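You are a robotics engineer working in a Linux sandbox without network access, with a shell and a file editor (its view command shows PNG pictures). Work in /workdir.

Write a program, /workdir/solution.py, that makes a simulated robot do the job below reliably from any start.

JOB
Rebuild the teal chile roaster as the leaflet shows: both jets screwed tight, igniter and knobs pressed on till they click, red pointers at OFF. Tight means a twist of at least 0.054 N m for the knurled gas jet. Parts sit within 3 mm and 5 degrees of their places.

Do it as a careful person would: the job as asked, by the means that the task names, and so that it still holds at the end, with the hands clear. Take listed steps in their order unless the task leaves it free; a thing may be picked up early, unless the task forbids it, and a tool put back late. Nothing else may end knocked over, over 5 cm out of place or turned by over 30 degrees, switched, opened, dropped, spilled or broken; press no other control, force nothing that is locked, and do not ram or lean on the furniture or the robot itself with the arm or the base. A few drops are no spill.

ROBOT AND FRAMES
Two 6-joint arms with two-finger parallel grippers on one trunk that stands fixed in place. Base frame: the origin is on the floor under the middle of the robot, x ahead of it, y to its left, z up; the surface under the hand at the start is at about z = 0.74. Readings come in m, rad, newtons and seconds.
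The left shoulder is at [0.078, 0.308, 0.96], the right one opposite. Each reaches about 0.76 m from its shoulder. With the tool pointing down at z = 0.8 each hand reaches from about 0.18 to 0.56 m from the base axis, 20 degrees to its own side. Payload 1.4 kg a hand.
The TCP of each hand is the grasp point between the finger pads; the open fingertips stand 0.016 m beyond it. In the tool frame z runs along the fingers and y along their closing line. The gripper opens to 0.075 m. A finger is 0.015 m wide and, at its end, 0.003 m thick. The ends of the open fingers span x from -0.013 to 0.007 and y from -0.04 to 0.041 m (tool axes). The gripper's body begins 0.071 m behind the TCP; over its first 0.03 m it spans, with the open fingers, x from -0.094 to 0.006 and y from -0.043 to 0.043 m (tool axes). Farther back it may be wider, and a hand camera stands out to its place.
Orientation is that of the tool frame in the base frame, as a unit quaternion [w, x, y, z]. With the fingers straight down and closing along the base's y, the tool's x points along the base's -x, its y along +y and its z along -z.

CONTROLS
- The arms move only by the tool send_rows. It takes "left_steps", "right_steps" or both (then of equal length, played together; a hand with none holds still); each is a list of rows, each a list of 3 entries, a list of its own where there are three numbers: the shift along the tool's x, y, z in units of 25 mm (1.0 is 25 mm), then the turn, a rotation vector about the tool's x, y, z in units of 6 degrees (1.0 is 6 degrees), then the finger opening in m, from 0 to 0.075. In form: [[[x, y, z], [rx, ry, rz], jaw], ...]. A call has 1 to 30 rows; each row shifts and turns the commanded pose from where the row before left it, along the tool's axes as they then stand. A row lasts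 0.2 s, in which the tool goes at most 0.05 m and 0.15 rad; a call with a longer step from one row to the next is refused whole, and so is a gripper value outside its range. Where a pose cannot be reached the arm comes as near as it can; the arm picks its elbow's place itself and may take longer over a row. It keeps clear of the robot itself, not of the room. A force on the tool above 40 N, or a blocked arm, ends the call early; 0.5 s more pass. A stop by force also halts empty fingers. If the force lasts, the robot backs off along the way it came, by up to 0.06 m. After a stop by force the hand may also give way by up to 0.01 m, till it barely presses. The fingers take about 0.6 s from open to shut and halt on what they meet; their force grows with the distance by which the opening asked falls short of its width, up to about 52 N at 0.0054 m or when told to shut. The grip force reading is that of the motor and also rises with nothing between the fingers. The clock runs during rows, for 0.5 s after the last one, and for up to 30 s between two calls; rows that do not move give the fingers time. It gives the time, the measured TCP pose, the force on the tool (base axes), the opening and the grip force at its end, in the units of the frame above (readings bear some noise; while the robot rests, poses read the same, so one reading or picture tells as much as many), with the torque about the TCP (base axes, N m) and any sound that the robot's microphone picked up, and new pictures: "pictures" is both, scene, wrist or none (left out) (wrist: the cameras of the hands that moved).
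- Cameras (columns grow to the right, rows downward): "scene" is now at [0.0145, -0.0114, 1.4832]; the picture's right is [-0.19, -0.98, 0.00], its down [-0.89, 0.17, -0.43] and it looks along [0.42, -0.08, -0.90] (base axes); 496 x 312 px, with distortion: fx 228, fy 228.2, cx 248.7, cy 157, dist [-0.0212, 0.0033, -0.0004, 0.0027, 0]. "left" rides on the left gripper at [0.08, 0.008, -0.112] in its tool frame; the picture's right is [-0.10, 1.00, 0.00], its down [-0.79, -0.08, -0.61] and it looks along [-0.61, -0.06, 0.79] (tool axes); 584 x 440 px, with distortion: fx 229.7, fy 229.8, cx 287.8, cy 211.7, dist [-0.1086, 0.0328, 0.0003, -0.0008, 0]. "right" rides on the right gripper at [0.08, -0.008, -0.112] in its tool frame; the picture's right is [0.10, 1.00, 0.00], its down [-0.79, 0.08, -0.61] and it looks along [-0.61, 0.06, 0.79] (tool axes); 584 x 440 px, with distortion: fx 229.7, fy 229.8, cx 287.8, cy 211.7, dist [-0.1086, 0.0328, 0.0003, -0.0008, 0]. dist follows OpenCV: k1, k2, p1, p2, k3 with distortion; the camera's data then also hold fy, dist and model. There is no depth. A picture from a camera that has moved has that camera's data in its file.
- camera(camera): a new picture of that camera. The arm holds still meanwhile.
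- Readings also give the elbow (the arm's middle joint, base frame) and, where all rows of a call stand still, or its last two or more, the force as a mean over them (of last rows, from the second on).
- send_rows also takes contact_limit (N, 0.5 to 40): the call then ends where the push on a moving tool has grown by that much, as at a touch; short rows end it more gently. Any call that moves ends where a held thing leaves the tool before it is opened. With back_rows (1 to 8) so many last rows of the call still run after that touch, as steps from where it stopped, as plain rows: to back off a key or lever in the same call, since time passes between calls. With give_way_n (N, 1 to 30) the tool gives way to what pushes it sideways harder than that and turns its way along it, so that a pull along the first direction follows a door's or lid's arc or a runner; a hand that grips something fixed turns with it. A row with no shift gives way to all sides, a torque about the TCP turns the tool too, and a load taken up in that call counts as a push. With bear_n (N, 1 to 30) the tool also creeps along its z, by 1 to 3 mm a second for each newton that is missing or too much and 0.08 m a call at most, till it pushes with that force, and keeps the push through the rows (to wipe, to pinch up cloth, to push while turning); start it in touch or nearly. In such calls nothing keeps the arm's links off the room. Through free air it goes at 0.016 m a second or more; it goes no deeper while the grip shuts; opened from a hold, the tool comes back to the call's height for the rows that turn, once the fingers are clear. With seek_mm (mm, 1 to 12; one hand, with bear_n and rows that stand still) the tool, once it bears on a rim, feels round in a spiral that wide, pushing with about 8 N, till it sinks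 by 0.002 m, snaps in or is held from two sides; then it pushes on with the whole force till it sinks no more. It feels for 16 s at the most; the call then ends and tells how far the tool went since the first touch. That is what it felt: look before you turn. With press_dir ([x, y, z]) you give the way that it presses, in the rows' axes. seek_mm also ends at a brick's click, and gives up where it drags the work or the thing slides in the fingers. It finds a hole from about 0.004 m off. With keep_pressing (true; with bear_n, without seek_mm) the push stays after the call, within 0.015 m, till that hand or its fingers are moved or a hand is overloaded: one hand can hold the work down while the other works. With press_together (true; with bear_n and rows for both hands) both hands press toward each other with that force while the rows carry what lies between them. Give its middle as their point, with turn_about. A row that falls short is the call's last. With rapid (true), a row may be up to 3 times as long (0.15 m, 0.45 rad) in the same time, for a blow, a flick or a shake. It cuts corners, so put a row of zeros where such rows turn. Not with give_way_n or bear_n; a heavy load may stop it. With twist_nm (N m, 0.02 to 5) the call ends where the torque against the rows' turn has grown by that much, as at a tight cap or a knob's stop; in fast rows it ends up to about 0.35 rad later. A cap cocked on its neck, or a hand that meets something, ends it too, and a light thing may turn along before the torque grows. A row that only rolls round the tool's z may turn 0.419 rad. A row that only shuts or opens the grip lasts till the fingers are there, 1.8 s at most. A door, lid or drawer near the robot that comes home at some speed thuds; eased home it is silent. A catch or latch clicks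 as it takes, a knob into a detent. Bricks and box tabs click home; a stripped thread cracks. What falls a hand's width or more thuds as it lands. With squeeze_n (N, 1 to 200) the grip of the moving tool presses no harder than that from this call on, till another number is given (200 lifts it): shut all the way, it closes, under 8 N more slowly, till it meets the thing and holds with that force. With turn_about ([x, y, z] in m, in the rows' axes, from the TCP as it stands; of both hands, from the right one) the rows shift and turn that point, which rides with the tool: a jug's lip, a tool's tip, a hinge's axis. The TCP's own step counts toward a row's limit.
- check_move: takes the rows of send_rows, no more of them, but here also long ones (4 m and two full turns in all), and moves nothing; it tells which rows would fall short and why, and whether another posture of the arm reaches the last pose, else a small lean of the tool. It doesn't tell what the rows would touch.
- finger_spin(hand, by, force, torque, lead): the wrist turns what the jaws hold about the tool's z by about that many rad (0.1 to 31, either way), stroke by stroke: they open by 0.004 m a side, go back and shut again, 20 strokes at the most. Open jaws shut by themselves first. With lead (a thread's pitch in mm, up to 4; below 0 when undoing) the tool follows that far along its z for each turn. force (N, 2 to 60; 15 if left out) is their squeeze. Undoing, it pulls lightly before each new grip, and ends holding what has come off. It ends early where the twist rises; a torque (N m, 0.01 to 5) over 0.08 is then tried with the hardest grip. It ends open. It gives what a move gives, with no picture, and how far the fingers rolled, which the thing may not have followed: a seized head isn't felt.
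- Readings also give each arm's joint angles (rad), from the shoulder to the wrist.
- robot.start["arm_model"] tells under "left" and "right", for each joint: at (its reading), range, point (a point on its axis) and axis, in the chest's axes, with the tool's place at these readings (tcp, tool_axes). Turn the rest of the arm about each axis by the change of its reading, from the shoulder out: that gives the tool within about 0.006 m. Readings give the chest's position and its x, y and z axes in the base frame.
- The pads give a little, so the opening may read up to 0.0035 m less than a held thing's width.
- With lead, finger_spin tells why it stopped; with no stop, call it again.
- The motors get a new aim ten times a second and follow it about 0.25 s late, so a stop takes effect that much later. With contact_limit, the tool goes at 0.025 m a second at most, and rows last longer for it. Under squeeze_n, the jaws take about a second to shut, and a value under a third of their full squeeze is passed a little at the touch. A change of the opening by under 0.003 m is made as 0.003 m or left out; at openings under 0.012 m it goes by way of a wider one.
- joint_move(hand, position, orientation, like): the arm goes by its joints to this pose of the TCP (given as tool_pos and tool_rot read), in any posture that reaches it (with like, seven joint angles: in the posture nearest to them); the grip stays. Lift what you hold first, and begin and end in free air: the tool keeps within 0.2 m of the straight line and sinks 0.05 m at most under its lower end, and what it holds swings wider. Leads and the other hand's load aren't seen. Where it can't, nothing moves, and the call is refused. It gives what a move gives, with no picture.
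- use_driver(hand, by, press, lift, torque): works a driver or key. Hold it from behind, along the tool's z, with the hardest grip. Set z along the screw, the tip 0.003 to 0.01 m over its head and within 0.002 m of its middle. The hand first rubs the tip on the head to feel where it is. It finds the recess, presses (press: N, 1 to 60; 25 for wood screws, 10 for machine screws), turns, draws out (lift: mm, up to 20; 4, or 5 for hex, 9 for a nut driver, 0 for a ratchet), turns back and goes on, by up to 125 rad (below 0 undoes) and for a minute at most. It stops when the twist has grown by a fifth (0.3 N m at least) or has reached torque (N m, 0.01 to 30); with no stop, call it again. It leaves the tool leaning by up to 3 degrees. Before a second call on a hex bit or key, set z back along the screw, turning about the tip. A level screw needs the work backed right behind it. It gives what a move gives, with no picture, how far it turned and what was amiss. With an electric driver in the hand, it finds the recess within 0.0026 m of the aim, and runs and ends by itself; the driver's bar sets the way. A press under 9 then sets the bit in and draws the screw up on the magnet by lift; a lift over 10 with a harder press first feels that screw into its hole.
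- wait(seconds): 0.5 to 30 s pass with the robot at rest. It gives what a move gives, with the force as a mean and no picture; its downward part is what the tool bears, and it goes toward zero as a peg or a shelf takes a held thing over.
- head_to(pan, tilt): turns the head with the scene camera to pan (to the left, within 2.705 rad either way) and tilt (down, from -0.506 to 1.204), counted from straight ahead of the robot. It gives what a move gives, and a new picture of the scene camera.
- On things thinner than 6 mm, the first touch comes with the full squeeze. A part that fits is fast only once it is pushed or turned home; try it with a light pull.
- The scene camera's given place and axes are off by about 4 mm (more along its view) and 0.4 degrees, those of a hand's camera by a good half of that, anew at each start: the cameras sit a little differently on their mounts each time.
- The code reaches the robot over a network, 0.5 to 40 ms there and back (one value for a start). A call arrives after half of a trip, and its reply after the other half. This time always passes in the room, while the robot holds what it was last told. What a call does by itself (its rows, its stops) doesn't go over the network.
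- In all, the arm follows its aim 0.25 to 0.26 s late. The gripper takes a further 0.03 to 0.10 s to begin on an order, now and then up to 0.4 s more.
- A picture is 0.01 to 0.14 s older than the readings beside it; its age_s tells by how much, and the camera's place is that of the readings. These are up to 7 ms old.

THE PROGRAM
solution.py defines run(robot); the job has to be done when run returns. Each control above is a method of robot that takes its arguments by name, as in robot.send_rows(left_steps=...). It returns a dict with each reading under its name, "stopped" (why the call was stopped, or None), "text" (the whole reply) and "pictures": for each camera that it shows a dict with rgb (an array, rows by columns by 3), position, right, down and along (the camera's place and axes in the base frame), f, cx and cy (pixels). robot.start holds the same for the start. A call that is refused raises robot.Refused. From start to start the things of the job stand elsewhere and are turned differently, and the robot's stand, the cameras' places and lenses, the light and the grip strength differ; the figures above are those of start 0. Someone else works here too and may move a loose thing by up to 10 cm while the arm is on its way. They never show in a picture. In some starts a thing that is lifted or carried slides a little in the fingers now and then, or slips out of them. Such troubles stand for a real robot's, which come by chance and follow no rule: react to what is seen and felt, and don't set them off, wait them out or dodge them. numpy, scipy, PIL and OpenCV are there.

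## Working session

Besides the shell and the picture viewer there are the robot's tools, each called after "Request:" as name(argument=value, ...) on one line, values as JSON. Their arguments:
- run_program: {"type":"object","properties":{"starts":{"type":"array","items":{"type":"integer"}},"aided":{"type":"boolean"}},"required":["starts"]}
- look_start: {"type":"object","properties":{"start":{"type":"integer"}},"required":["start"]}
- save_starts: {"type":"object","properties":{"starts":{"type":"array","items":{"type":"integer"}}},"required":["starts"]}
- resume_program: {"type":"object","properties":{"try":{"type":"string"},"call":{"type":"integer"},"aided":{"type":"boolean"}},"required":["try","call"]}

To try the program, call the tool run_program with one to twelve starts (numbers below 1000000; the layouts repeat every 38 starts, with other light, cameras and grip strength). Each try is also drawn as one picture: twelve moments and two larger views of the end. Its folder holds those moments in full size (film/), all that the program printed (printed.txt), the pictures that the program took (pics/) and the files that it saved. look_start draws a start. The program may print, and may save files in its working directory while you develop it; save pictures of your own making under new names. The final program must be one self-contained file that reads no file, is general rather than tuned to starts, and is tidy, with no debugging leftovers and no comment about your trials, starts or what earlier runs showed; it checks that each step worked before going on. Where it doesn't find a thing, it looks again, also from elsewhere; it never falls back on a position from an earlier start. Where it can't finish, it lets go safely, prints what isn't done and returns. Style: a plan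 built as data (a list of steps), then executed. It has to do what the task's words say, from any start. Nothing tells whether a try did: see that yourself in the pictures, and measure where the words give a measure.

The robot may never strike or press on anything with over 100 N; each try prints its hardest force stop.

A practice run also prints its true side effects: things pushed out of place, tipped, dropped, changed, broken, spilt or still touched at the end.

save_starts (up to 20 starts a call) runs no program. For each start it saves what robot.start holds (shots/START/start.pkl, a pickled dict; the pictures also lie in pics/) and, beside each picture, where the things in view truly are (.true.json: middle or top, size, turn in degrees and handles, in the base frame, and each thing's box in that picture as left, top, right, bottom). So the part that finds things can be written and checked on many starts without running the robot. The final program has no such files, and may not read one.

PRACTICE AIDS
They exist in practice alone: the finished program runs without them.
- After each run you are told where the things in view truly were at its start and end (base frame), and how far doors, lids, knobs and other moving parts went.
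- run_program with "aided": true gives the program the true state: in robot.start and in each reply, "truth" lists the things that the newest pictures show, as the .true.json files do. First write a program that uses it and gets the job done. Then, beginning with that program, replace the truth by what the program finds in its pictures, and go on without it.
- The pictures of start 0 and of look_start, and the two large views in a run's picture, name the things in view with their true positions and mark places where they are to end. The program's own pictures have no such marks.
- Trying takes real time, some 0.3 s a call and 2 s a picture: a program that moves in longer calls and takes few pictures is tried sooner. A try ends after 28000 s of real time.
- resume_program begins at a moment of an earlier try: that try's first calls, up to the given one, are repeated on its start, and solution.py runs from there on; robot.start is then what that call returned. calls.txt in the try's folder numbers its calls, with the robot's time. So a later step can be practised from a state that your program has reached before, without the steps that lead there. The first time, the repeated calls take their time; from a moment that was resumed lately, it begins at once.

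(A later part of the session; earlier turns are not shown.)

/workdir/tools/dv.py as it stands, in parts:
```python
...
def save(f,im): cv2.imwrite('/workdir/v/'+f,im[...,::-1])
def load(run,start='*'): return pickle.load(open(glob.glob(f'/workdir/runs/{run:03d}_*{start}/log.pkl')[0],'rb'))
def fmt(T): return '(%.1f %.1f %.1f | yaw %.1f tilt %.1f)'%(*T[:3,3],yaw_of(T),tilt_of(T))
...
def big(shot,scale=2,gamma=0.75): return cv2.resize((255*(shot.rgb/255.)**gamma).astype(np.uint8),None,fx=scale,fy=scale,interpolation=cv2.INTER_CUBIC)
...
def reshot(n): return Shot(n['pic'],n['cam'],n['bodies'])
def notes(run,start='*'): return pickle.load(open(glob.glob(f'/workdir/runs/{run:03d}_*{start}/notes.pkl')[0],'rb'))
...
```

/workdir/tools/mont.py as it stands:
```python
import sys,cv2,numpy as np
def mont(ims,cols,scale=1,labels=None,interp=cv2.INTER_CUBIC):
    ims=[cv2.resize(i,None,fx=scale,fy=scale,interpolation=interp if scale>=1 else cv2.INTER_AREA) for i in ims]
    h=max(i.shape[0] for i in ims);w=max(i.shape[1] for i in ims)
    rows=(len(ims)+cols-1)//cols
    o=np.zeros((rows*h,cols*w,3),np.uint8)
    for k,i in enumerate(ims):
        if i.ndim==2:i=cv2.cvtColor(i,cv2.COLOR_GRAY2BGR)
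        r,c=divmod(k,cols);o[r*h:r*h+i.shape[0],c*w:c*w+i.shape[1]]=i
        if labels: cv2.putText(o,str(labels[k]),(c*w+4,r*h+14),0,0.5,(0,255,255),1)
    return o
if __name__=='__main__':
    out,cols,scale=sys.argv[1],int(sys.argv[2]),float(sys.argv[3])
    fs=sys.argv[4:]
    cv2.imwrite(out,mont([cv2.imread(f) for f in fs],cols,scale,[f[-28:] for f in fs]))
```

```bash
cd /workdir; cat src/60* src/70* src/80*
```

```text
# ------------------------------------------------------------- calibration

class Calibration:
    """A Kalman filter over the errors of both arms' readings and the roaster's place.

    An arm's errors are joint offsets, a shift of its base, a shift and a turn of
    its tool, sag under gravity, and a local rest that fades as the arm moves."""

    LOCAL = np.array([0.8] * 3 + [0.004] * 3)
    ARM = np.r_[[0.02] * 6, [3] * 3, [4] * 3, [0.04] * 3, [0.03] * 3, LOCAL]
    SLICES = {"left": slice(0, 24), "right": slice(24, 48)}

    def __init__(self):
        self.state = np.zeros(51)
        self.covariance = np.diag(np.r_[self.ARM, self.ARM, 1, 1, 1] ** 2)
        self.last_q = {}

    @property
    def roaster(self):
        x, y, yaw = self.state[48:]
        return at(x, y, ROASTER_TOP, np.degrees(yaw))

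    def move_roaster(self, pose, shift, turn):
        """Start again from this pose, good to so many mm and degrees."""
        self.state[48:] = *pose[:2, 3], np.radians(yaw_of(pose))
        self.covariance[48:, :] = self.covariance[:, 48:] = 0
        self.doubt_roaster(shift, turn)

    def doubt_roaster(self, shift, turn):
        self.covariance[48:, 48:] += np.diag([shift, shift, np.radians(turn)]) ** 2

    def basis(self, side, read):
        J = forward(side, inverse(side, read)[0])[1]
        R, zero = read[:3, :3], np.zeros((3, 3))
        levers = np.abs(J[2, 1:4] - [J[2, 3], J[2, 3], 0]) / 300
        return np.hstack([J, np.eye(6, 3), np.block([[R, zero], [zero, R]]),
                          J[:, 1:4] * levers, np.eye(6)])

    def true(self, side, read):
        return nudge(read, self.basis(side, read) @ self.state[self.SLICES[side]])

    def reading(self, side, true):
        read = true
        for _ in range(3):
            read = nudge(true, -self.basis(side, read) @ self.state[self.SLICES[side]])
        return read

    def moved_to(self, side, q):
        """Let the local error fade by how far the arm has gone since it was last seen."""
        keep = np.exp(-norm(q - self.last_q.get(side, q)) / 0.7)
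        local = np.arange(51)[self.SLICES[side]][-6:]
        self.state[local] *= keep
        self.covariance[local, :] *= keep
        self.covariance[:, local] *= keep
        self.covariance[local, local] += (1 - keep ** 2) * self.LOCAL ** 2
        self.last_q[side] = q

    def sensitivity(self, side, read, point):
        """How the twist by which a thing at this point seems off depends on the state."""
        lever = np.eye(6)
        lever[:3, 3:] = np.cross(np.eye(3), point - read[:3, 3]).T
        H = np.zeros((6, 51))
        H[:, self.SLICES[side]] = -lever @ self.basis(side, read)
        return H

    def roaster_sensitivity(self, side, read):
        H = self.sensitivity(side, read, self.roaster[:3, 3])
        H[[0, 1, 5], [48, 49, 50]] = 1
        return H

    def spread(self, H):
        return H @ self.covariance @ H.T + spread(0.3, 0.3, 0.1, 0.1)

    def update(self, H, seen, information):
        """Take in the twist by which the roaster seemed off its expected pose."""
        noise = inv(information + 1e-3 * inv(self.spread(H))) + spread(0.1, 0.1, 0.03, 0.03)
        gain = self.covariance @ H.T @ inv(H @ self.covariance @ H.T + noise)
        self.state += gain @ seen
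        self.covariance -= gain @ H @ self.covariance
        self.covariance = (self.covariance + self.covariance.T) / 2


# ------------------------------------------------------------------ an arm

TRAVEL_HEIGHT = 890.0    # nothing of the hand or its load goes lower between two places
DITHER = np.outer([1, -0.85, 0.7, -0.55, 0.4, -0.25, 0.1, 0], [12, 16, -16, 16, 16, 16]) / 1000


class Arm:
    """Moves one arm between true poses, through its joint angles."""

    def __init__(self, robot, side, calibration):
        self.robot, self.side, self.calibration = robot, side, calibration
        self.take(robot.start)
        self.mount = inv(self.read) @ camera_pose(robot.start["pictures"][side])
        self.lens_shift = np.zeros(3)
        self.command = self.q              # the joint angles last asked for
        self.bias = np.zeros(6)            # by how much they lead the readings at rest
        self.jaw, self.load = 75.0, []     # the opening asked for; (shape, pose in the hand)

    def take(self, reply):
        self.reply = reply
        self.read = frame(1000 * np.array(reply[self.side + "_tool_pos"]))
        w, x, y, z = reply[self.side + "_tool_rot"]
        self.read[:3, :3] = Rotation.from_quat([x, y, z, w]).as_matrix()
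        self.q = inverse(self.side, self.read)[0]
        self.width = 1000 * reply[self.side + "_width"]

    @property
    def pose(self):
        return self.calibration.true(self.side, self.read)

    def angles(self, pose):
        """The joint angles that put the hand at a true pose, or as near as it can come."""
        q, _ = inverse(self.side, self.calibration.reading(self.side, pose))
        return np.clip(q, LOW, HIGH)

    def margin(self, pose):
        return inverse(self.side, self.calibration.reading(self.side, pose))[1]

    def play(self, path, **options):
        """Send one row for each set of joint angles."""
        for first in range(0, len(path), 30):
            rows, pose = [], forward(self.side, self.command)[0]
            for self.command in np.clip(path[first:first + 30], LOW - 0.03, HIGH + 0.01):
                step = inv(pose) @ forward(self.side, self.command)[0]
                pose = pose @ step
                turn = Rotation.from_matrix(step[:3, :3]).as_rotvec(degrees=True)
                rows.append([(step[:3, 3] / 25).tolist(), (turn / 6).tolist(), self.jaw / 1000])
            self.take(self.robot.send_rows(**{self.side + "_steps": rows}, **options))
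            if self.reply["stopped"]:
                self.command, self.bias = self.q, np.zeros(6)
                raise Trouble(f"the {self.side} arm stopped: {self.reply['stopped']}")

    def follow(self, path, pace=40.0):
        """Go through these joint angles at up to so many mm a row, easing in and out."""
        path = np.array([self.command, *path])
        poses = [forward(self.side, q)[0] for q in path]
        steps = np.array([twist(b, a) for a, b in zip(poses, poses[1:])])
        costs = np.max([norm(steps[:, :3]), 320 * norm(steps[:, 3:]),
                        250 * abs(np.diff(path, axis=0)).max(1)], 0) / pace
        marks = np.r_[0, np.cumsum(costs + 1e-6)]
        count = int(np.ceil(marks[-1])) + 2
        speeds = np.minimum(1, np.minimum(np.arange(count), np.arange(count)[::-1]) * 0.4 + 0.3)
        times = np.cumsum(speeds) / speeds.sum() * marks[-1]
        self.play(np.transpose([np.interp(times, marks, joint) for joint in path.T]))

    def straight(self, start, end):
        step = twist(end, start)
        count = int(max(norm(step[:3]) / 15, norm(step[3:]) / 0.06)) + 1
        return [self.angles(nudge(start, step * k / count)) + self.bias for k in range(1, count + 1)]

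    def line(self, pose, pace=25.0):
        self.follow(self.straight(self.pose, pose), pace)

    def aloft(self, pose):
        """The pose, raised till the hand and its load are at travel height."""
        bodies = [(hand_shape(self.width) + [CAMERA_BODY], np.eye(4)), *self.load]
        lowest = min(carry(pose @ held, solid.points(30))[:, 2].min()
                     for shape, held in bodies for solid in shape)
        return raised(pose, max(0, TRAVEL_HEIGHT - lowest))

    def travel(self, pose, low=False):
        """Go straight up, across at travel height, and straight down to the pose."""
        if low and norm(twist(pose, self.pose)[:2]) < 25:
            return self.line(pose)
        start, end = self.aloft(self.pose), self.aloft(pose)
        q0, q1 = self.angles(start), self.angles(end)
        count = int(abs(q1 - q0).max() / 0.1) + 1
        across = [self.calibration.true(self.side, forward(self.side, q)[0])
                  for q in np.linspace(q0, q1, count + 1)[1:]]
        self.follow(self.straight(self.pose, start)
                    + [self.angles(self.aloft(T)) + self.bias for T in across]
                    + self.straight(end, pose))

    def settle(self, pose, within=0.6, tries=4):
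        """Shake the joints' friction off and correct until the hand stands at the pose."""
        goal = self.angles(pose)
        for k in range(tries):
            self.play(goal + self.bias + DITHER)
            self.bias = np.clip(self.bias + (0.8 if k == 0 else 0.5) * (goal - self.q), -0.08, 0.08)
            error = twist(pose, self.pose)
            if norm(error[:2]) < within and abs(error[2]) < 2 * within:
                break

    def pushing(self, pose, force):
        """The joint angles with which the hand at this pose exerts this force."""
        q = self.angles(pose)
        return q + self.bias + forward(self.side, q)[1][:3].T @ force / STIFFNESS

    def relax(self):
        """Stop pushing, so that the arm does not spring when it lets go."""
        self.follow([self.q + self.bias], 20)

    def grip(self, opening, **options):
        self.jaw = float(np.clip(opening, 0, 75))
        self.play([self.command], **options)

    def shoot(self, bodies=()):
        picture = self.robot.camera(camera=self.side)["pictures"][self.side]
        self.read = camera_pose(picture) @ inv(self.mount)
        self.calibration.moved_to(self.side, self.q)
        return self.develop(picture, bodies)

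    def develop(self, picture, bodies=()):
        hand = self.pose
        own = [(hand_shape(self.width), hand)] + [(shape, hand @ held) for shape, held in self.load]
        return Shot(picture, hand @ frame(self.lens_shift) @ self.mount, own + list(bodies))


# --------------------------------------------------------------- the bench

class Bench:
    """Both arms, and what is known about the things on the table."""

    def __init__(self, robot):
        self.robot = robot
        self.calibration = Calibration()
        self.arms = [Arm(robot, side, self.calibration) for side in ("left", "right")]
        self.fitted = []       # (part, pose on the roaster)

    @property
    def roaster(self):
        return self.calibration.roaster

    def park(self, arm):
        sign = np.sign(SHOULDER[arm.side][1])
        pose = hand_pose((250, 450 * sign, 960), 40 * sign, 10)
        if norm(arm.pose[:3, 3] - pose[:3, 3]) > 60:
            arm.travel(pose)

    def use(self, arm):
        """Get the other arm out of this one's way."""
        self.park(self.arms[arm is self.arms[0]])
        return arm

    def viewpoint(self, arm, point, distance, turns=range(-90, 91, 15)):
        """A pose from which the hand camera looks down on a point, clear of the fingers."""
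        ray = np.array([-0.27, 0, 0.96])
        heading = np.degrees(np.arctan2(*(point - SHOULDER[arm.side])[1::-1]))
        options = []
        for turn, lean, back in itertools.product(turns, range(0, 61, 4), (0, 30, 60, 120)):
            pose = hand_pose((0, 0, 0), heading, lean) @ at(0, 0, 0, -turn)
            sight = pose[:3, :3] @ ray
            pose[:3, 3] = point - (distance + back) * sight - pose[:3, :3] @ arm.mount[:3, 3]
            cost = np.degrees(np.arccos(-sight[2])) + 0.2 * abs(turn) + 0.2 * back
            options.append((cost, pose))
        for _, pose in sorted(options, key=lambda option: option[0]):
            if arm.aloft(pose)[2, 3] < pose[2, 3] + 45 and arm.margin(pose) > 0.05:
                return pose
        raise Trouble("no view of the place can be reached")

    def look(self, arm, point, distance, **options):
        self.use(arm).travel(self.viewpoint(arm, point, distance, **options))
        arm.play([arm.command])
        return self.shoot(arm)

    def shoot(self, arm):
        return arm.shoot([(part.shape, self.roaster @ pose) for part, pose in self.fitted])

    def sight_roaster(self, arm, shot):
        """Correct the calibration by the roaster in this picture, and the shot with it."""
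        calibration, hand = self.calibration, arm.pose
        calibration.doubt_roaster(0.2, 0.05)
        H = calibration.roaster_sensitivity(arm.side, arm.read)
        doubt = calibration.spread(H)
        fit = fit_edges(shot, ROASTER, self.roaster, 4 * doubt, (5, 3, 2, 2))
        if fit.score < 0.55:
            starts = ROASTER.candidates(shot, self.roaster, 50, 5, (-6, -3, 0, 3, 6), 5)
            loose = 4 * doubt + spread(10, 1, 0.2, 3)
            fit = max([fit] + [fit_edges(shot, ROASTER, start, loose, (10, 8, 6, 4, 3, 2, 2))
                               for start in starts], key=lambda fit: fit.score)
        seen = twist(fit.pose, self.roaster)
        note("roaster", shot, ROASTER, fit, seen)
        if fit.score < 0.4 or fit.count < 60:
            return False
        if seen @ inv(doubt) @ seen > 30:
            calibration.doubt_roaster(norm(seen[:2]), abs(np.degrees(seen[5])))
        calibration.update(H, seen, fit.information / 4)
        correction = arm.pose @ inv(hand)
        shot.pose = correction @ shot.pose
        own = 1 + len(arm.load)
        shot.bodies[:own] = [(shape, correction @ pose) for shape, pose in shot.bodies[:own]]
        return True

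    def survey_roaster(self, arm):
        for distance, turns in ((240, range(-90, 91, 15)), (300, (-60, 60)), (200, (-30, 30))):
            shot = self.look(arm, carry(self.roaster, (-30, 0, 0)), distance, turns=turns)
            if self.sight_roaster(arm, shot):
                return shot
        raise Trouble("the roaster can't be made out")

    def find_roaster(self):
        for arm in self.arms:
            self.park(arm)
        for pan, tilt in ((0, 0.95), (0.3, 0.8), (-0.3, 0.8)):
            picture = self.robot.head_to(pan=pan, tilt=tilt)["pictures"]["scene"]
            shot, fits = Shot(picture, camera_pose(picture)), []
            for yaw in (0, 180):
                guess = at(540, 0, ROASTER_TOP, yaw)
                guess = ROASTER.candidates(shot, guess, (200, 260), 12, (-5, 5), 1)[0]
                guess = ROASTER.candidates(shot, guess, 16, 4, range(-15, 16, 3), 1)[0]
                fits.append(fit_edges(shot, ROASTER, guess, spread(10, 2, 0.5, 5), (4, 3, 2, 2)))
            fit = max(fits, key=lambda fit: fit.score)
            if fit.score > 0.35:
                return self.calibration.move_roaster(fit.pose, 8, 1)
        raise Trouble("the roaster isn't in sight")

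    def place_lens(self, arm):
        """Measure where the hand camera sits, by its own fingers over the bare table."""
        sign = np.sign(SHOULDER[arm.side][1])
        for y in (300, 360, 240):
            self.use(arm).travel(hand_pose((260, y * sign, 910), -90 * sign))
            shot, hand = self.shoot(arm), arm.pose
            fit = fit_edges(shot, Fingers(arm.width), hand, spread(3, 3, 0.01, 0.01), (10, 6, 4, 2, 2))
            note("fingers", shot, None, fit, (inv(fit.pose) @ hand)[:3, 3])
            if fit.score > 0.75:
                arm.lens_shift += (inv(fit.pose) @ hand)[:3, 3]
                return
        raise Trouble(f"the {arm.side} fingers can't be made out")

    def drag(self, arm, shift):
        """Pull what the hand holds along the table, building up the force that it takes."""
        goal, force = frame(shift) @ arm.pose, 9.0
        for _ in range(14):
            left = (goal - arm.pose)[:3, 3] * (1, 1, 0)
            if left @ shift < 8 * norm(shift):
                break
            way = left / norm(left)
            aim = frame(-way * max(0, norm(left) - 20)) @ goal
            arm.follow([arm.pushing(aim, way * force + (0, 0, 6))], 15)
            force = np.clip(force + 0.15 * (aim - arm.pose)[:3, 3] @ way, 0, 17)
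        note("drag", arm.pose, twist(arm.pose, goal), force, arm.width, arm.reply[arm.side + "_wrist_force"])
        arm.relax()

    def roaster_grasp(self, arm):
        """A grasp on the fitting that is nearest to the robot on the roaster's middle line."""
        yaw, sign = yaw_of(self.roaster), -np.sign(SHOULDER[arm.side][1])
        if abs(yaw) < 90:
            point, yaw, width = (*SOCKET, 1.0), 45 * sign, 18.8
        else:
            point, yaw, width = (42.6, 0, 0.5), wrap(yaw + 180) + 90 * sign, 4.8
        for lean in range(0, 50, 3):
            grasp = pinch(carry(self.roaster, point), yaw, lean)
            if arm.margin(raised(grasp, 20)) > 0.1:
                return inv(self.roaster) @ grasp, width
        raise Trouble("the roaster is out of reach")

    def bring_roaster(self):
        """Slide the roaster straight in, to where upright hands can work on it."""
        arm = self.arms[int(self.roaster[1, 3] < 20)]
        lane = carry(self.roaster, (-32, 0, 0))[1]
        goal = 345 if abs(yaw_of(self.roaster)) < 90 else 320
        for _ in range(7):
            if self.roaster[0, 3] < goal + 15:
                return
            grasp, width = self.roaster_grasp(arm)
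            arm.jaw = width + 14
            self.use(arm).travel(raised(self.roaster @ grasp, 20), low=True)
            arm.settle(raised(self.roaster @ grasp, 20), tries=1)
            self.sight_roaster(arm, self.shoot(arm))
            arm.line(self.roaster @ grasp)
            arm.settle(self.roaster @ grasp, within=1.5, tries=2)
            arm.grip(0, squeeze_n=200)
            start = arm.pose
            if abs(arm.width - width) < 4:
                length = min(100, self.roaster[0, 3] - goal + 4)
                try:
                    self.drag(arm, np.array([-length, np.clip(lane - start[1, 3], -10, 10), 0]))
                except Trouble as trouble:
                    note("drag", trouble)
            self.calibration.move_roaster(frame((arm.pose - start)[:3, 3]) @ self.roaster, 6, 3)
            arm.grip(width + 14)
            arm.line(raised(arm.pose, 35))
            if not self.sight_roaster(arm, self.shoot(arm)):
                self.survey_roaster(arm)
        raise Trouble("the roaster can't be brought within reach")
```

```bash
cd /workdir; cat tools/dv.py; cat tools/build.py; cat /tmp/head.txt; cat solution.py
```

```text
"""dev helpers around core"""
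import sys; sys.path.insert(0,'/workdir/tools')
from core import *
import core, pickle, glob, time, os
from mont import mont
np.set_printoptions(precision=1,suppress=True,linewidth=170)
def save(f,im): cv2.imwrite('/workdir/v/'+f,im[...,::-1])
def load(run,start='*'): return pickle.load(open(glob.glob(f'/workdir/runs/{run:03d}_*{start}/log.pkl')[0],'rb'))
def fmt(T): return '(%.1f %.1f %.1f | yaw %.1f tilt %.1f)'%(*T[:3,3],yaw_of(T),tilt_of(T))
def fmtw(d): return '(%.1f %.1f %.1f | %.1f %.1f %.1f)'%(*d[:3],*np.degrees(d[3:]))
def true_roaster(truth):
    t=[t for t in truth if t['name']=='chile roaster'][0]
    return at(t['centre'][0]*1000,t['centre'][1]*1000,800,t['yaw']+90)@at(27,0,0)
def dots(im,px,col,scale,r=6):
    for q in px:
        if np.isfinite(q).all() and abs(q).max()<2000: cv2.circle(im,tuple((((q+.5)*scale-.5)*8).round().astype(int)),r,col,-1,cv2.LINE_AA,3)
def big(shot,scale=2,gamma=0.75): return cv2.resize((255*(shot.rgb/255.)**gamma).astype(np.uint8),None,fx=scale,fy=scale,interpolation=cv2.INTER_CUBIC)
def draw(shot,model,pose,scale=2,im=None):
    im=big(shot,scale) if im is None else im
    P,px,n,off,w=model.measure(shot,pose,2); ok=(w>0.2)&(abs(off)<1)
    dots(im,px[ok],(0,255,0),scale); dots(im,px[~ok],(255,0,0),scale); return im
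def wire(shot,shape,pose,scale=2,im=None,col=(255,0,255),step=2,hide=True):
    im=big(shot,scale) if im is None else im
    P=carry(pose,np.vstack([s.edges(carry(inv(pose),shot.eye),step) for s in shape])[:,:3])
    if hide:
        r=P-shot.eye; P=P[cast([(shape,pose)],shot.eye,r/norm(r)[:,None])[0]>norm(r)-0.5]
    dots(im,shot.project(P),col,scale,5); return im
def crop(im,shot,p,half,scale):
    c=((shot.project(p)+.5)*scale).astype(int); h=int(half*scale)
    im=cv2.copyMakeBorder(im,4*h,4*h,4*h,4*h,cv2.BORDER_CONSTANT); c=np.clip(c,-2*h,[im.shape[1]-6*h,im.shape[0]-6*h])+4*h
    return im[c[1]-h:c[1]+h,c[0]-h:c[0]+h]
class Fake:
    def __init__(s,start): s.start=start

class Rec:
    """records calls, keeps truth, numbers calls"""
    def __init__(s,robot): s._r=robot; s.start=robot.start; s.log=[('start',{},robot.start)]; s.n=0; s.truth=list(robot.start.get('truth') or []); s.t=0; s.notes=[]
    def __getstate__(s): return dict(start=s.start,n=s.n,truth=s.truth,t=s.t)
    def __setstate__(s,d): s.__dict__.update(d); s.log=[]; s.notes=[]
    def __getattr__(s,name):
        if name.startswith('_'): raise AttributeError(name)
        if name=='Refused': return s._r.Refused
        def f(**k):
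            r=getattr(s._r,name)(**k); s.n+=1; s.log.append((name,k,r)); s.t=r.get('time_s',s.t)
            if r.get('truth'): s.truth=r['truth']
            extra=' | '.join(l for l in r['text'].split('\n') if l.strip() and not l.startswith(('left_','right_','chest','time_s','head pan','left joints','right joints')))
            if extra and name not in('camera','head_to') or r.get('stopped'): print(f'   #{s.n} t{s.t:.0f} {name}: {extra[:400]}')
            return r
        return f
REC=[None]
def say(*a): print(f'#{REC[0].n} t{REC[0].t:.0f}',*a,flush=True)
def _note(tag,*a):
    rec=REC[0]
    if len(a)>=3 and isinstance(a[2],Fit):
        shot,model,fit=a[:3]; say(tag,fmt(fit.pose),'score %.2f n %d'%(fit.score,fit.count),*[fmtw(x) if isinstance(x,np.ndarray) and x.shape==(6,) else x for x in a[3:]])
        keep(tag,shot,fit.pose)
    else: say(tag,*[fmt(x) if isinstance(x,np.ndarray) and x.shape==(4,4) else fmtw(x) if isinstance(x,np.ndarray) and x.shape==(6,) else '%.2f'%x if isinstance(x,float) else x for x in a])
def keep(tag,shot,pose=None,**k):
    rec=REC[0]
    rec.notes.append(dict(tag=tag,n=rec.n,pic=dict(rgb=shot.rgb,f=shot.focal[0],fy=shot.focal[1],cx=shot.centre[0],cy=shot.centre[1],dist=shot.dist),cam=shot.pose.copy(),bodies=list(shot.bodies),pose=pose,truth=rec.truth,**k))
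core.note=_note
def reshot(n): return Shot(n['pic'],n['cam'],n['bodies'])
def notes(run,start='*'): return pickle.load(open(glob.glob(f'/workdir/runs/{run:03d}_*{start}/notes.pkl')[0],'rb'))
def begin(robot,state=None):
    if state:
        b=pickle.load(open(glob.glob('/workdir/runs/'+state)[0],'rb')); b.robot._r=robot; REC[0]=b.robot; return b
    REC[0]=Rec(robot); return Bench(REC[0])
def mark(b,tag=''):
    pickle.dump(b,open(f'state{REC[0].n}.pkl','wb')); say('== checkpoint',tag)
def end():
    rec=REC[0]; pickle.dump(rec.notes,open('notes.pkl','wb'))
    pickle.dump([(n,k,{a:b for a,b in r.items() if a!='pictures'}) for n,k,r in rec.log],open('log.pkl','wb'))
def things(name): return [t for t in REC[0].truth if t['name']==name]
def show(arm,tag,T=None):
    r=arm.reply; h=arm.side; J=forward(h,arm.q)[1]; W=np.linalg.solve(J.T,STIFFNESS*(arm.command-arm.bias-arm.q))
    say(tag,h,fmt(arm.pose),'' if T is None else 'err '+fmtw(twist(arm.pose,T)),'F',np.array(r.get(h+'_mean force',r[h+'_wrist_force'])),'Fk',W[:3],'Tz',r[h+'_torque'][2],'w %.1f'%arm.width,'g',r[h+'_grip_force'])
def plane(shot,T,xr,yr,res=0.2,step=10,gamma=0.6,vertical=False):
    """picture laid on the x-y plane of T (or its x-z plane), x to the right, y/z up, with a grid"""
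    xs=np.arange(xr[0],xr[1],res); ys=np.arange(yr[1],yr[0],-res); X,Y=np.meshgrid(xs,ys)
    P=np.stack([X,0*X,Y] if vertical else [X,Y,0*X],-1)
    im=cv2.remap((255*(shot.rgb/255.)**gamma).astype(np.uint8),shot.project(carry(T,P)).astype(np.float32),None,cv2.INTER_CUBIC); o=im.copy()
    for x in np.arange(np.ceil(xr[0]/step)*step,xr[1],step):
        c=int(round((x-xr[0])/res)); cv2.line(o,(c,0),(c,len(ys)),(0,0,255)); [cv2.putText(k,'%d'%x,(c+1,10),0,.35,(0,0,255)) for k in(o,im)]
    for y in np.arange(np.ceil(yr[0]/step)*step,yr[1],step):
        c=int(round((yr[1]-y)/res)); cv2.line(o,(0,c),(len(xs),c),(0,0,255)); [cv2.putText(k,'%d'%y,(0,c-1),0,.35,(0,0,255)) for k in(o,im)]
    return cv2.addWeighted(im,.75,o,.25,0)
def facing(shot,p):
    """frame at p whose x-z plane faces the camera"""
    d=np.array(p)-shot.eye; return at(*p,np.degrees(np.arctan2(d[1],d[0]))-90)
import glob,sys
src=''.join(open(f).read() for f in sorted(glob.glob('/workdir/src/*.py')))
open('/workdir/tools/core.py','w').write(src)
if 'final' in sys.argv: open('/workdir/solution.py','w').write(src.rstrip()+'\n')
print(src.count('\n'),'lines')
        b.find_roaster(); TR=true_roaster(REC[0].truth); say('scene',fmtw(twist(b.roaster,TR)))
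        b.calibration.move_roaster(TR,0.3,0.2)
        for arm in(L,R):
            b.place_lens(arm)
            for turns in((0,),(-70,),(70,)):
                b.sight_roaster(arm,b.look(arm,carry(b.roaster,(-30,0,0)),220,turns=turns))
        mark(b,'calibrated')
import sys; sys.path.insert(0,'/workdir/tools')
from dv import *
def run(robot):
    b=begin(robot,'012*/state26.pkl'); L,R=b.arms
    try:
        b.bring_roaster(); TR=true_roaster(REC[0].truth); R.jaw=75; say('after',fmtw(twist(b.roaster,TR)),fmt(TR))
        for arm in(L,R):
            for turns in((-70,),(70,)):
                b.sight_roaster(arm,b.look(arm,carry(b.roaster,(-30,0,0)),200,turns=turns))
        say('after',fmtw(twist(b.roaster,TR)))
        b.calibration.move_roaster(TR,0.3,0.2); b.survey_roaster(R)
        mark(b,'pulled')
        b.park(R); REC[0].head_to(pan=-0.2,tilt=0.95); tt=list(REC[0].truth)
        for name in('knurled gas jet','spark igniter','pan support','roasting screen'):
            t=[t for t in tt if t['name']==name][0]
            for turns in((0,),(-75,),(75,)):
                keep(name,b.look(R,np.array(t['centre'])*1000,160 if 'screen' not in name else 260,turns=turns))
        R.travel(hand_pose((330,-60,950),90)); L.travel(hand_pose((300,170,950),-80,65)); keep('hand',b.shoot(L),R.pose)
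        R.travel(hand_pose((330,-60,950),0)); keep('hand',b.shoot(L),R.pose); R.grip(0); keep('hand',b.shoot(L),R.pose)
        R.travel(hand_pose((330,-60,950),90)); keep('hand',b.shoot(L),R.pose)
    finally: end()
```

View /workdir/start0/pics/000_scene.png

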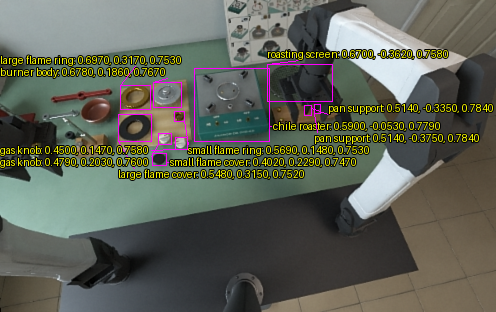

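```bash
cd /workdir; ls v | head -100; ls runs/014_start2; ls runs/014_start2/film; tail -40 runs/014_start2/printed.txt; cat shots/2/pics/000_scene.true.json | python -c "
import json,sys
d=json.load(sys.stdin)
for t in (d if isinstance(d,list) else d.get('things',d)): print(t)"
```

```text
a.png
b.png
calls.txt
film
film.png
log.pkl
notes.pkl
pics
printed.txt
solution.py
state122.pkl
00_44s.png
01_56s.png
02_73s.png
03_84s.png
04_96s.png
05_115s.png
06_128s.png
07_158s.png
08_178s.png
09_201s.png
10_247s.png
11_263s.png
#29 t49 roaster (599.6 1.0 800.1 | yaw -0.0 tilt 0.2) score 0.72 n 356 (-0.6 0.9 0.1 | 0.1 0.1 -0.0)
#41 t66 drag (429.3 -0.8 818.5 | yaw 45.6 tilt 25.1) (7.4 -0.8 -0.3 | 0.9 -0.5 -0.7) 17.00 17.90 [18.2, -2.0, 0.2]
#45 t70 roaster (515.6 3.4 798.9 | yaw -1.2 tilt 0.2) score 0.76 n 363 (2.6 0.4 -1.1 | -0.1 0.2 -1.2)
#48 t75 roaster (514.2 0.8 800.8 | yaw -1.2 tilt 0.3) score 0.81 n 340 (-1.7 -2.8 0.8 | -0.0 0.3 0.0)
#62 t93 drag (343.8 0.3 820.1 | yaw 43.7 tilt 10.3) (4.4 0.2 1.4 | 0.7 -0.5 -0.5) 17.00 17.90 [18.3, 0.0, -5.7]
#66 t98 roaster (427.8 0.7 799.9 | yaw -2.7 tilt 0.2) score 0.82 n 348 (1.9 -1.0 -0.1 | 0.2 0.1 -1.5)
#69 t102 roaster (427.3 -1.6 800.7 | yaw -2.8 tilt 0.3) score 0.80 n 333 (-0.5 -2.2 0.7 | -0.1 0.3 -0.1)
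#86 t123 drag (281.1 0.8 820.5 | yaw 46.7 tilt 1.5) (13.6 0.8 2.0 | 0.7 -1.1 -0.0) 17.00 17.60 [19.2, 1.5, -4.7]
#90 t128 roaster (362.7 -2.5 800.4 | yaw -3.8 tilt 0.3) score 0.85 n 347 (1.6 -0.4 0.4 | 0.2 0.2 -1.0)
#93 t131 roaster (361.7 -1.7 800.5 | yaw -3.7 tilt 0.1) score 0.82 n 333 (-1.0 1.2 0.5 | 0.1 0.1 0.1)
#101 t143 drag (274.9 0.6 819.4 | yaw 29.8 tilt 1.8) (7.5 0.5 1.4 | 0.8 -1.1 -0.1) 16.83 17.90 [19.9, 2.3, -4.4]
#105 t148 roaster (355.1 -2.2 800.0 | yaw -3.8 tilt 0.2) score 0.84 n 349 (2.3 0.9 -0.0 | 0.2 0.1 0.0)
#105 t148 after (-0.9 -0.5 0.0 | 0.0 0.0 0.2) (355.9 -1.9 800.0 | yaw -4.0 tilt 0.0)
#109 t158 roaster (353.7 1.8 798.9 | yaw -4.4 tilt 0.4) score 0.66 n 365 (-1.3 4.1 -1.1 | 0.1 0.4 -0.6)
#112 t164 roaster (354.4 -0.4 799.5 | yaw -3.9 tilt 0.3) score 0.82 n 335 (-0.7 0.7 -0.5 | 0.2 0.3 0.2)
#116 t173 roaster (353.3 -1.3 799.3 | yaw -3.8 tilt 0.5) score 0.74 n 331 (-1.8 -0.2 -0.7 | 0.0 0.5 0.2)
#119 t179 roaster (355.3 -2.2 800.2 | yaw -3.9 tilt 0.8) score 0.75 n 373 (0.5 -1.4 0.2 | 0.6 0.5 0.1)
#119 t179 after (-0.9 0.6 0.0 | 0.0 0.0 0.0)
#122 t182 roaster (355.6 -3.1 799.1 | yaw -4.1 tilt 0.3) score 0.88 n 397 (-0.4 -1.2 -0.9 | 0.3 0.1 -0.1)
#122 t182 == checkpoint pulled
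{'name': 'chile roaster', 'centre': [0.573, 0.0, 0.779], 'size': [0.25, 0.296, 0.077], 'yaw': -90.0, 'tilt': 0, 'foot_top_z': [0.74, 0.817], 'box': [238, 95, 319, 175]}
{'name': 'burner body', 'centre': [0.647, 0.221, 0.767], 'size': [0.112, 0.112, 0.043], 'yaw': -90.0, 'tilt': 0, 'foot_top_z': [0.746, 0.789], 'box': [212, 97, 240, 121]}
{'name': 'large flame ring', 'centre': [0.647, 0.367, 0.753], 'size': [0.112, 0.112, 0.014], 'yaw': -90.0, 'tilt': 0, 'foot_top_z': [0.746, 0.76], 'box': [175, 93, 205, 117]}
{'name': 'large flame cover', 'centre': [0.498, 0.365, 0.752], 'size': [0.12, 0.12, 0.012], 'yaw': -90.0, 'tilt': 0, 'foot_top_z': [0.746, 0.758], 'box': [161, 121, 195, 149]}
{'name': 'small flame ring', 'centre': [0.53, 0.183, 0.753], 'size': [0.038, 0.036, 0.014], 'yaw': -90.0, 'tilt': 0, 'foot_top_z': [0.746, 0.76], 'box': [223, 130, 234, 141]}
{'name': 'small flame cover', 'centre': [0.53, 0.255, 0.753], 'size': [0.044, 0.044, 0.014], 'yaw': -90.0, 'tilt': 0, 'foot_top_z': [0.746, 0.76], 'box': [203, 127, 216, 138]}
{'name': 'pan support', 'centre': [0.47, -0.274, 0.784], 'size': [0.062, 0.008, 0.077], 'yaw': -179.0, 'tilt': 0, 'foot_top_z': [0.746, 0.823], 'box': [357, 154, 368, 178]}
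{'name': 'pan support', 'centre': [0.471, -0.314, 0.784], 'size': [0.062, 0.008, 0.077], 'yaw': -179.0, 'tilt': 0, 'foot_top_z': [0.746, 0.823], 'box': [370, 155, 382, 180]}
{'name': 'pan support', 'centre': [0.472, -0.354, 0.784], 'size': [0.062, 0.008, 0.077], 'yaw': -179.0, 'tilt': 0, 'foot_top_z': [0.746, 0.823], 'box': [383, 157, 395, 182]}
{'name': 'pan support', 'centre': [0.472, -0.394, 0.784], 'size': [0.062, 0.008, 0.077], 'yaw': -179.0, 'tilt': 0, 'foot_top_z': [0.746, 0.823], 'box': [395, 159, 409, 184]}
{'name': 'roasting screen', 'centre': [0.622, -0.3, 0.758], 'size': [0.272, 0.2, 0.036], 'yaw': -90.0, 'tilt': 0, 'foot_top_z': [0.74, 0.776], 'handles': [[0.622, -0.399, 0.766]], 'box': [325, 115, 405, 159]}
{'name': 'knurled gas jet', 'centre': [0.427, -0.175, 0.77], 'size': [0.015, 0.015, 0.016], 'yaw': -89.0, 'tilt': 0, 'foot_top_z': [0.762, 0.777], 'box': [326, 173, 332, 178]}
{'name': 'knurled gas jet', 'centre': [0.473, -0.174, 0.77], 'size': [0.015, 0.015, 0.016], 'yaw': -89.0, 'tilt': 0, 'foot_top_z': [0.762, 0.777], 'box': [326, 160, 332, 166]}
{'name': 'spark igniter', 'centre': [0.45, -0.225, 0.769], 'size': [0.012, 0.012, 0.032], 'yaw': -89.0, 'tilt': 0, 'foot_top_z': [0.753, 0.785], 'box': [341, 168, 347, 174]}
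{'name': 'gas knob', 'centre': [0.445, 0.187, 0.76], 'size': [0.04, 0.038, 0.028], 'yaw': -65.0, 'tilt': 0, 'foot_top_z': [0.746, 0.774], 'box': [216, 147, 228, 160]}
{'name': 'gas knob', 'centre': [0.397, 0.273, 0.758], 'size': [0.04, 0.038, 0.028], 'yaw': -73.0, 'tilt': 12, 'foot_top_z': [0.739, 0.776], 'box': [188, 155, 201, 169]}
```

```bash
cd /workdir; cat tools/mont.py; python - <<'E'
import sys; sys.path.insert(0,'tools')
from dv import *
N=notes(14)
for i,n in enumerate(N): print(i,n['tag'],n['n'],fmt(n['cam']))
ims=[big(reshot(n),1) for n in N if n['tag'] not in('roaster','hand')]
ims=[big(reshot(N[12]),1)]+ims[:11]
rows=[np.hstack(ims[i:i+3]) for i in range(0,12,3)]
save('a.png',np.vstack(rows))
E
```

```text
import sys,cv2,numpy as np
def mont(ims,cols,scale=1,labels=None,interp=cv2.INTER_CUBIC):
    ims=[cv2.resize(i,None,fx=scale,fy=scale,interpolation=interp if scale>=1 else cv2.INTER_AREA) for i in ims]
    h=max(i.shape[0] for i in ims);w=max(i.shape[1] for i in ims)
    rows=(len(ims)+cols-1)//cols
    o=np.zeros((rows*h,cols*w,3),np.uint8)
    for k,i in enumerate(ims):
        if i.ndim==2:i=cv2.cvtColor(i,cv2.COLOR_GRAY2BGR)
        r,c=divmod(k,cols);o[r*h:r*h+i.shape[0],c*w:c*w+i.shape[1]]=i
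        if labels: cv2.putText(o,str(labels[k]),(c*w+4,r*h+14),0,0.5,(0,255,255),1)
    return o
if __name__=='__main__':
    out,cols,scale=sys.argv[1],int(sys.argv[2]),float(sys.argv[3])
    fs=sys.argv[4:]
    cv2.imwrite(out,mont([cv2.imread(f) for f in fs],cols,scale,[f[-28:] for f in fs]))
0 roaster 29 (438.5 -96.3 911.8 | yaw 136.3 tilt 61.6)
1 roaster 45 (344.7 -96.0 917.0 | yaw 134.9 tilt 62.9)
2 roaster 48 (373.5 -72.7 939.7 | yaw 139.3 tilt 46.6)
3 roaster 66 (276.4 -79.6 951.0 | yaw 136.5 tilt 47.7)
4 roaster 69 (299.4 -60.7 952.9 | yaw 140.1 tilt 37.6)
5 roaster 90 (234.4 -63.1 965.9 | yaw 138.6 tilt 38.7)
6 roaster 93 (238.5 -60.8 954.0 | yaw 140.7 tilt 37.6)
7 roaster 105 (217.5 -67.5 963.3 | yaw 138.3 tilt 39.5)
8 roaster 109 (349.2 46.3 992.8 | yaw -33.4 tilt 38.0)
9 roaster 112 (276.2 -18.4 993.4 | yaw 105.4 tilt 37.7)
10 roaster 116 (269.9 22.4 1001.2 | yaw 74.9 tilt 37.8)
11 roaster 119 (352.6 -51.9 999.0 | yaw -145.9 tilt 37.9)
12 roaster 122 (279.0 -50.5 1036.3 | yaw 144.6 tilt 37.8)
13 knurled gas jet 127 (366.6 -190.4 988.7 | yaw 113.6 tilt 37.8)
14 knurled gas jet 130 (391.4 -117.9 987.8 | yaw 39.8 tilt 37.9)
15 knurled gas jet 133 (430.8 -236.6 988.2 | yaw -171.1 tilt 37.7)
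16 spark igniter 136 (386.8 -233.3 987.4 | yaw 106.6 tilt 38.4)
17 spark igniter 139 (422.5 -163.2 988.1 | yaw 31.9 tilt 37.9)
18 spark igniter 142 (444.6 -286.5 988.3 | yaw -178.8 tilt 37.7)
19 pan support 145 (407.8 -273.4 1001.7 | yaw 99.8 tilt 37.9)
20 pan support 148 (450.8 -208.1 997.5 | yaw 23.9 tilt 37.7)
21 pan support 151 (457.7 -333.9 1002.5 | yaw 174.3 tilt 37.6)
22 roasting screen 154 (468.3 -293.1 971.2 | yaw 92.6 tilt 57.6)
23 roasting screen 157 (535.5 -220.8 991.9 | yaw 56.5 tilt 45.0)
24 roasting screen 160 (552.1 -368.3 1007.5 | yaw 137.6 tilt 41.5)
25 hand 163 (283.5 302.8 928.4 | yaw 12.0 tilt 77.7)
26 hand 165 (283.4 302.8 928.3 | yaw 12.0 tilt 77.7)
27 hand 167 (283.4 302.8 928.3 | yaw 12.0 tilt 77.7)
28 hand 169 (283.3 302.7 928.2 | yaw 11.9 tilt 77.7)
```

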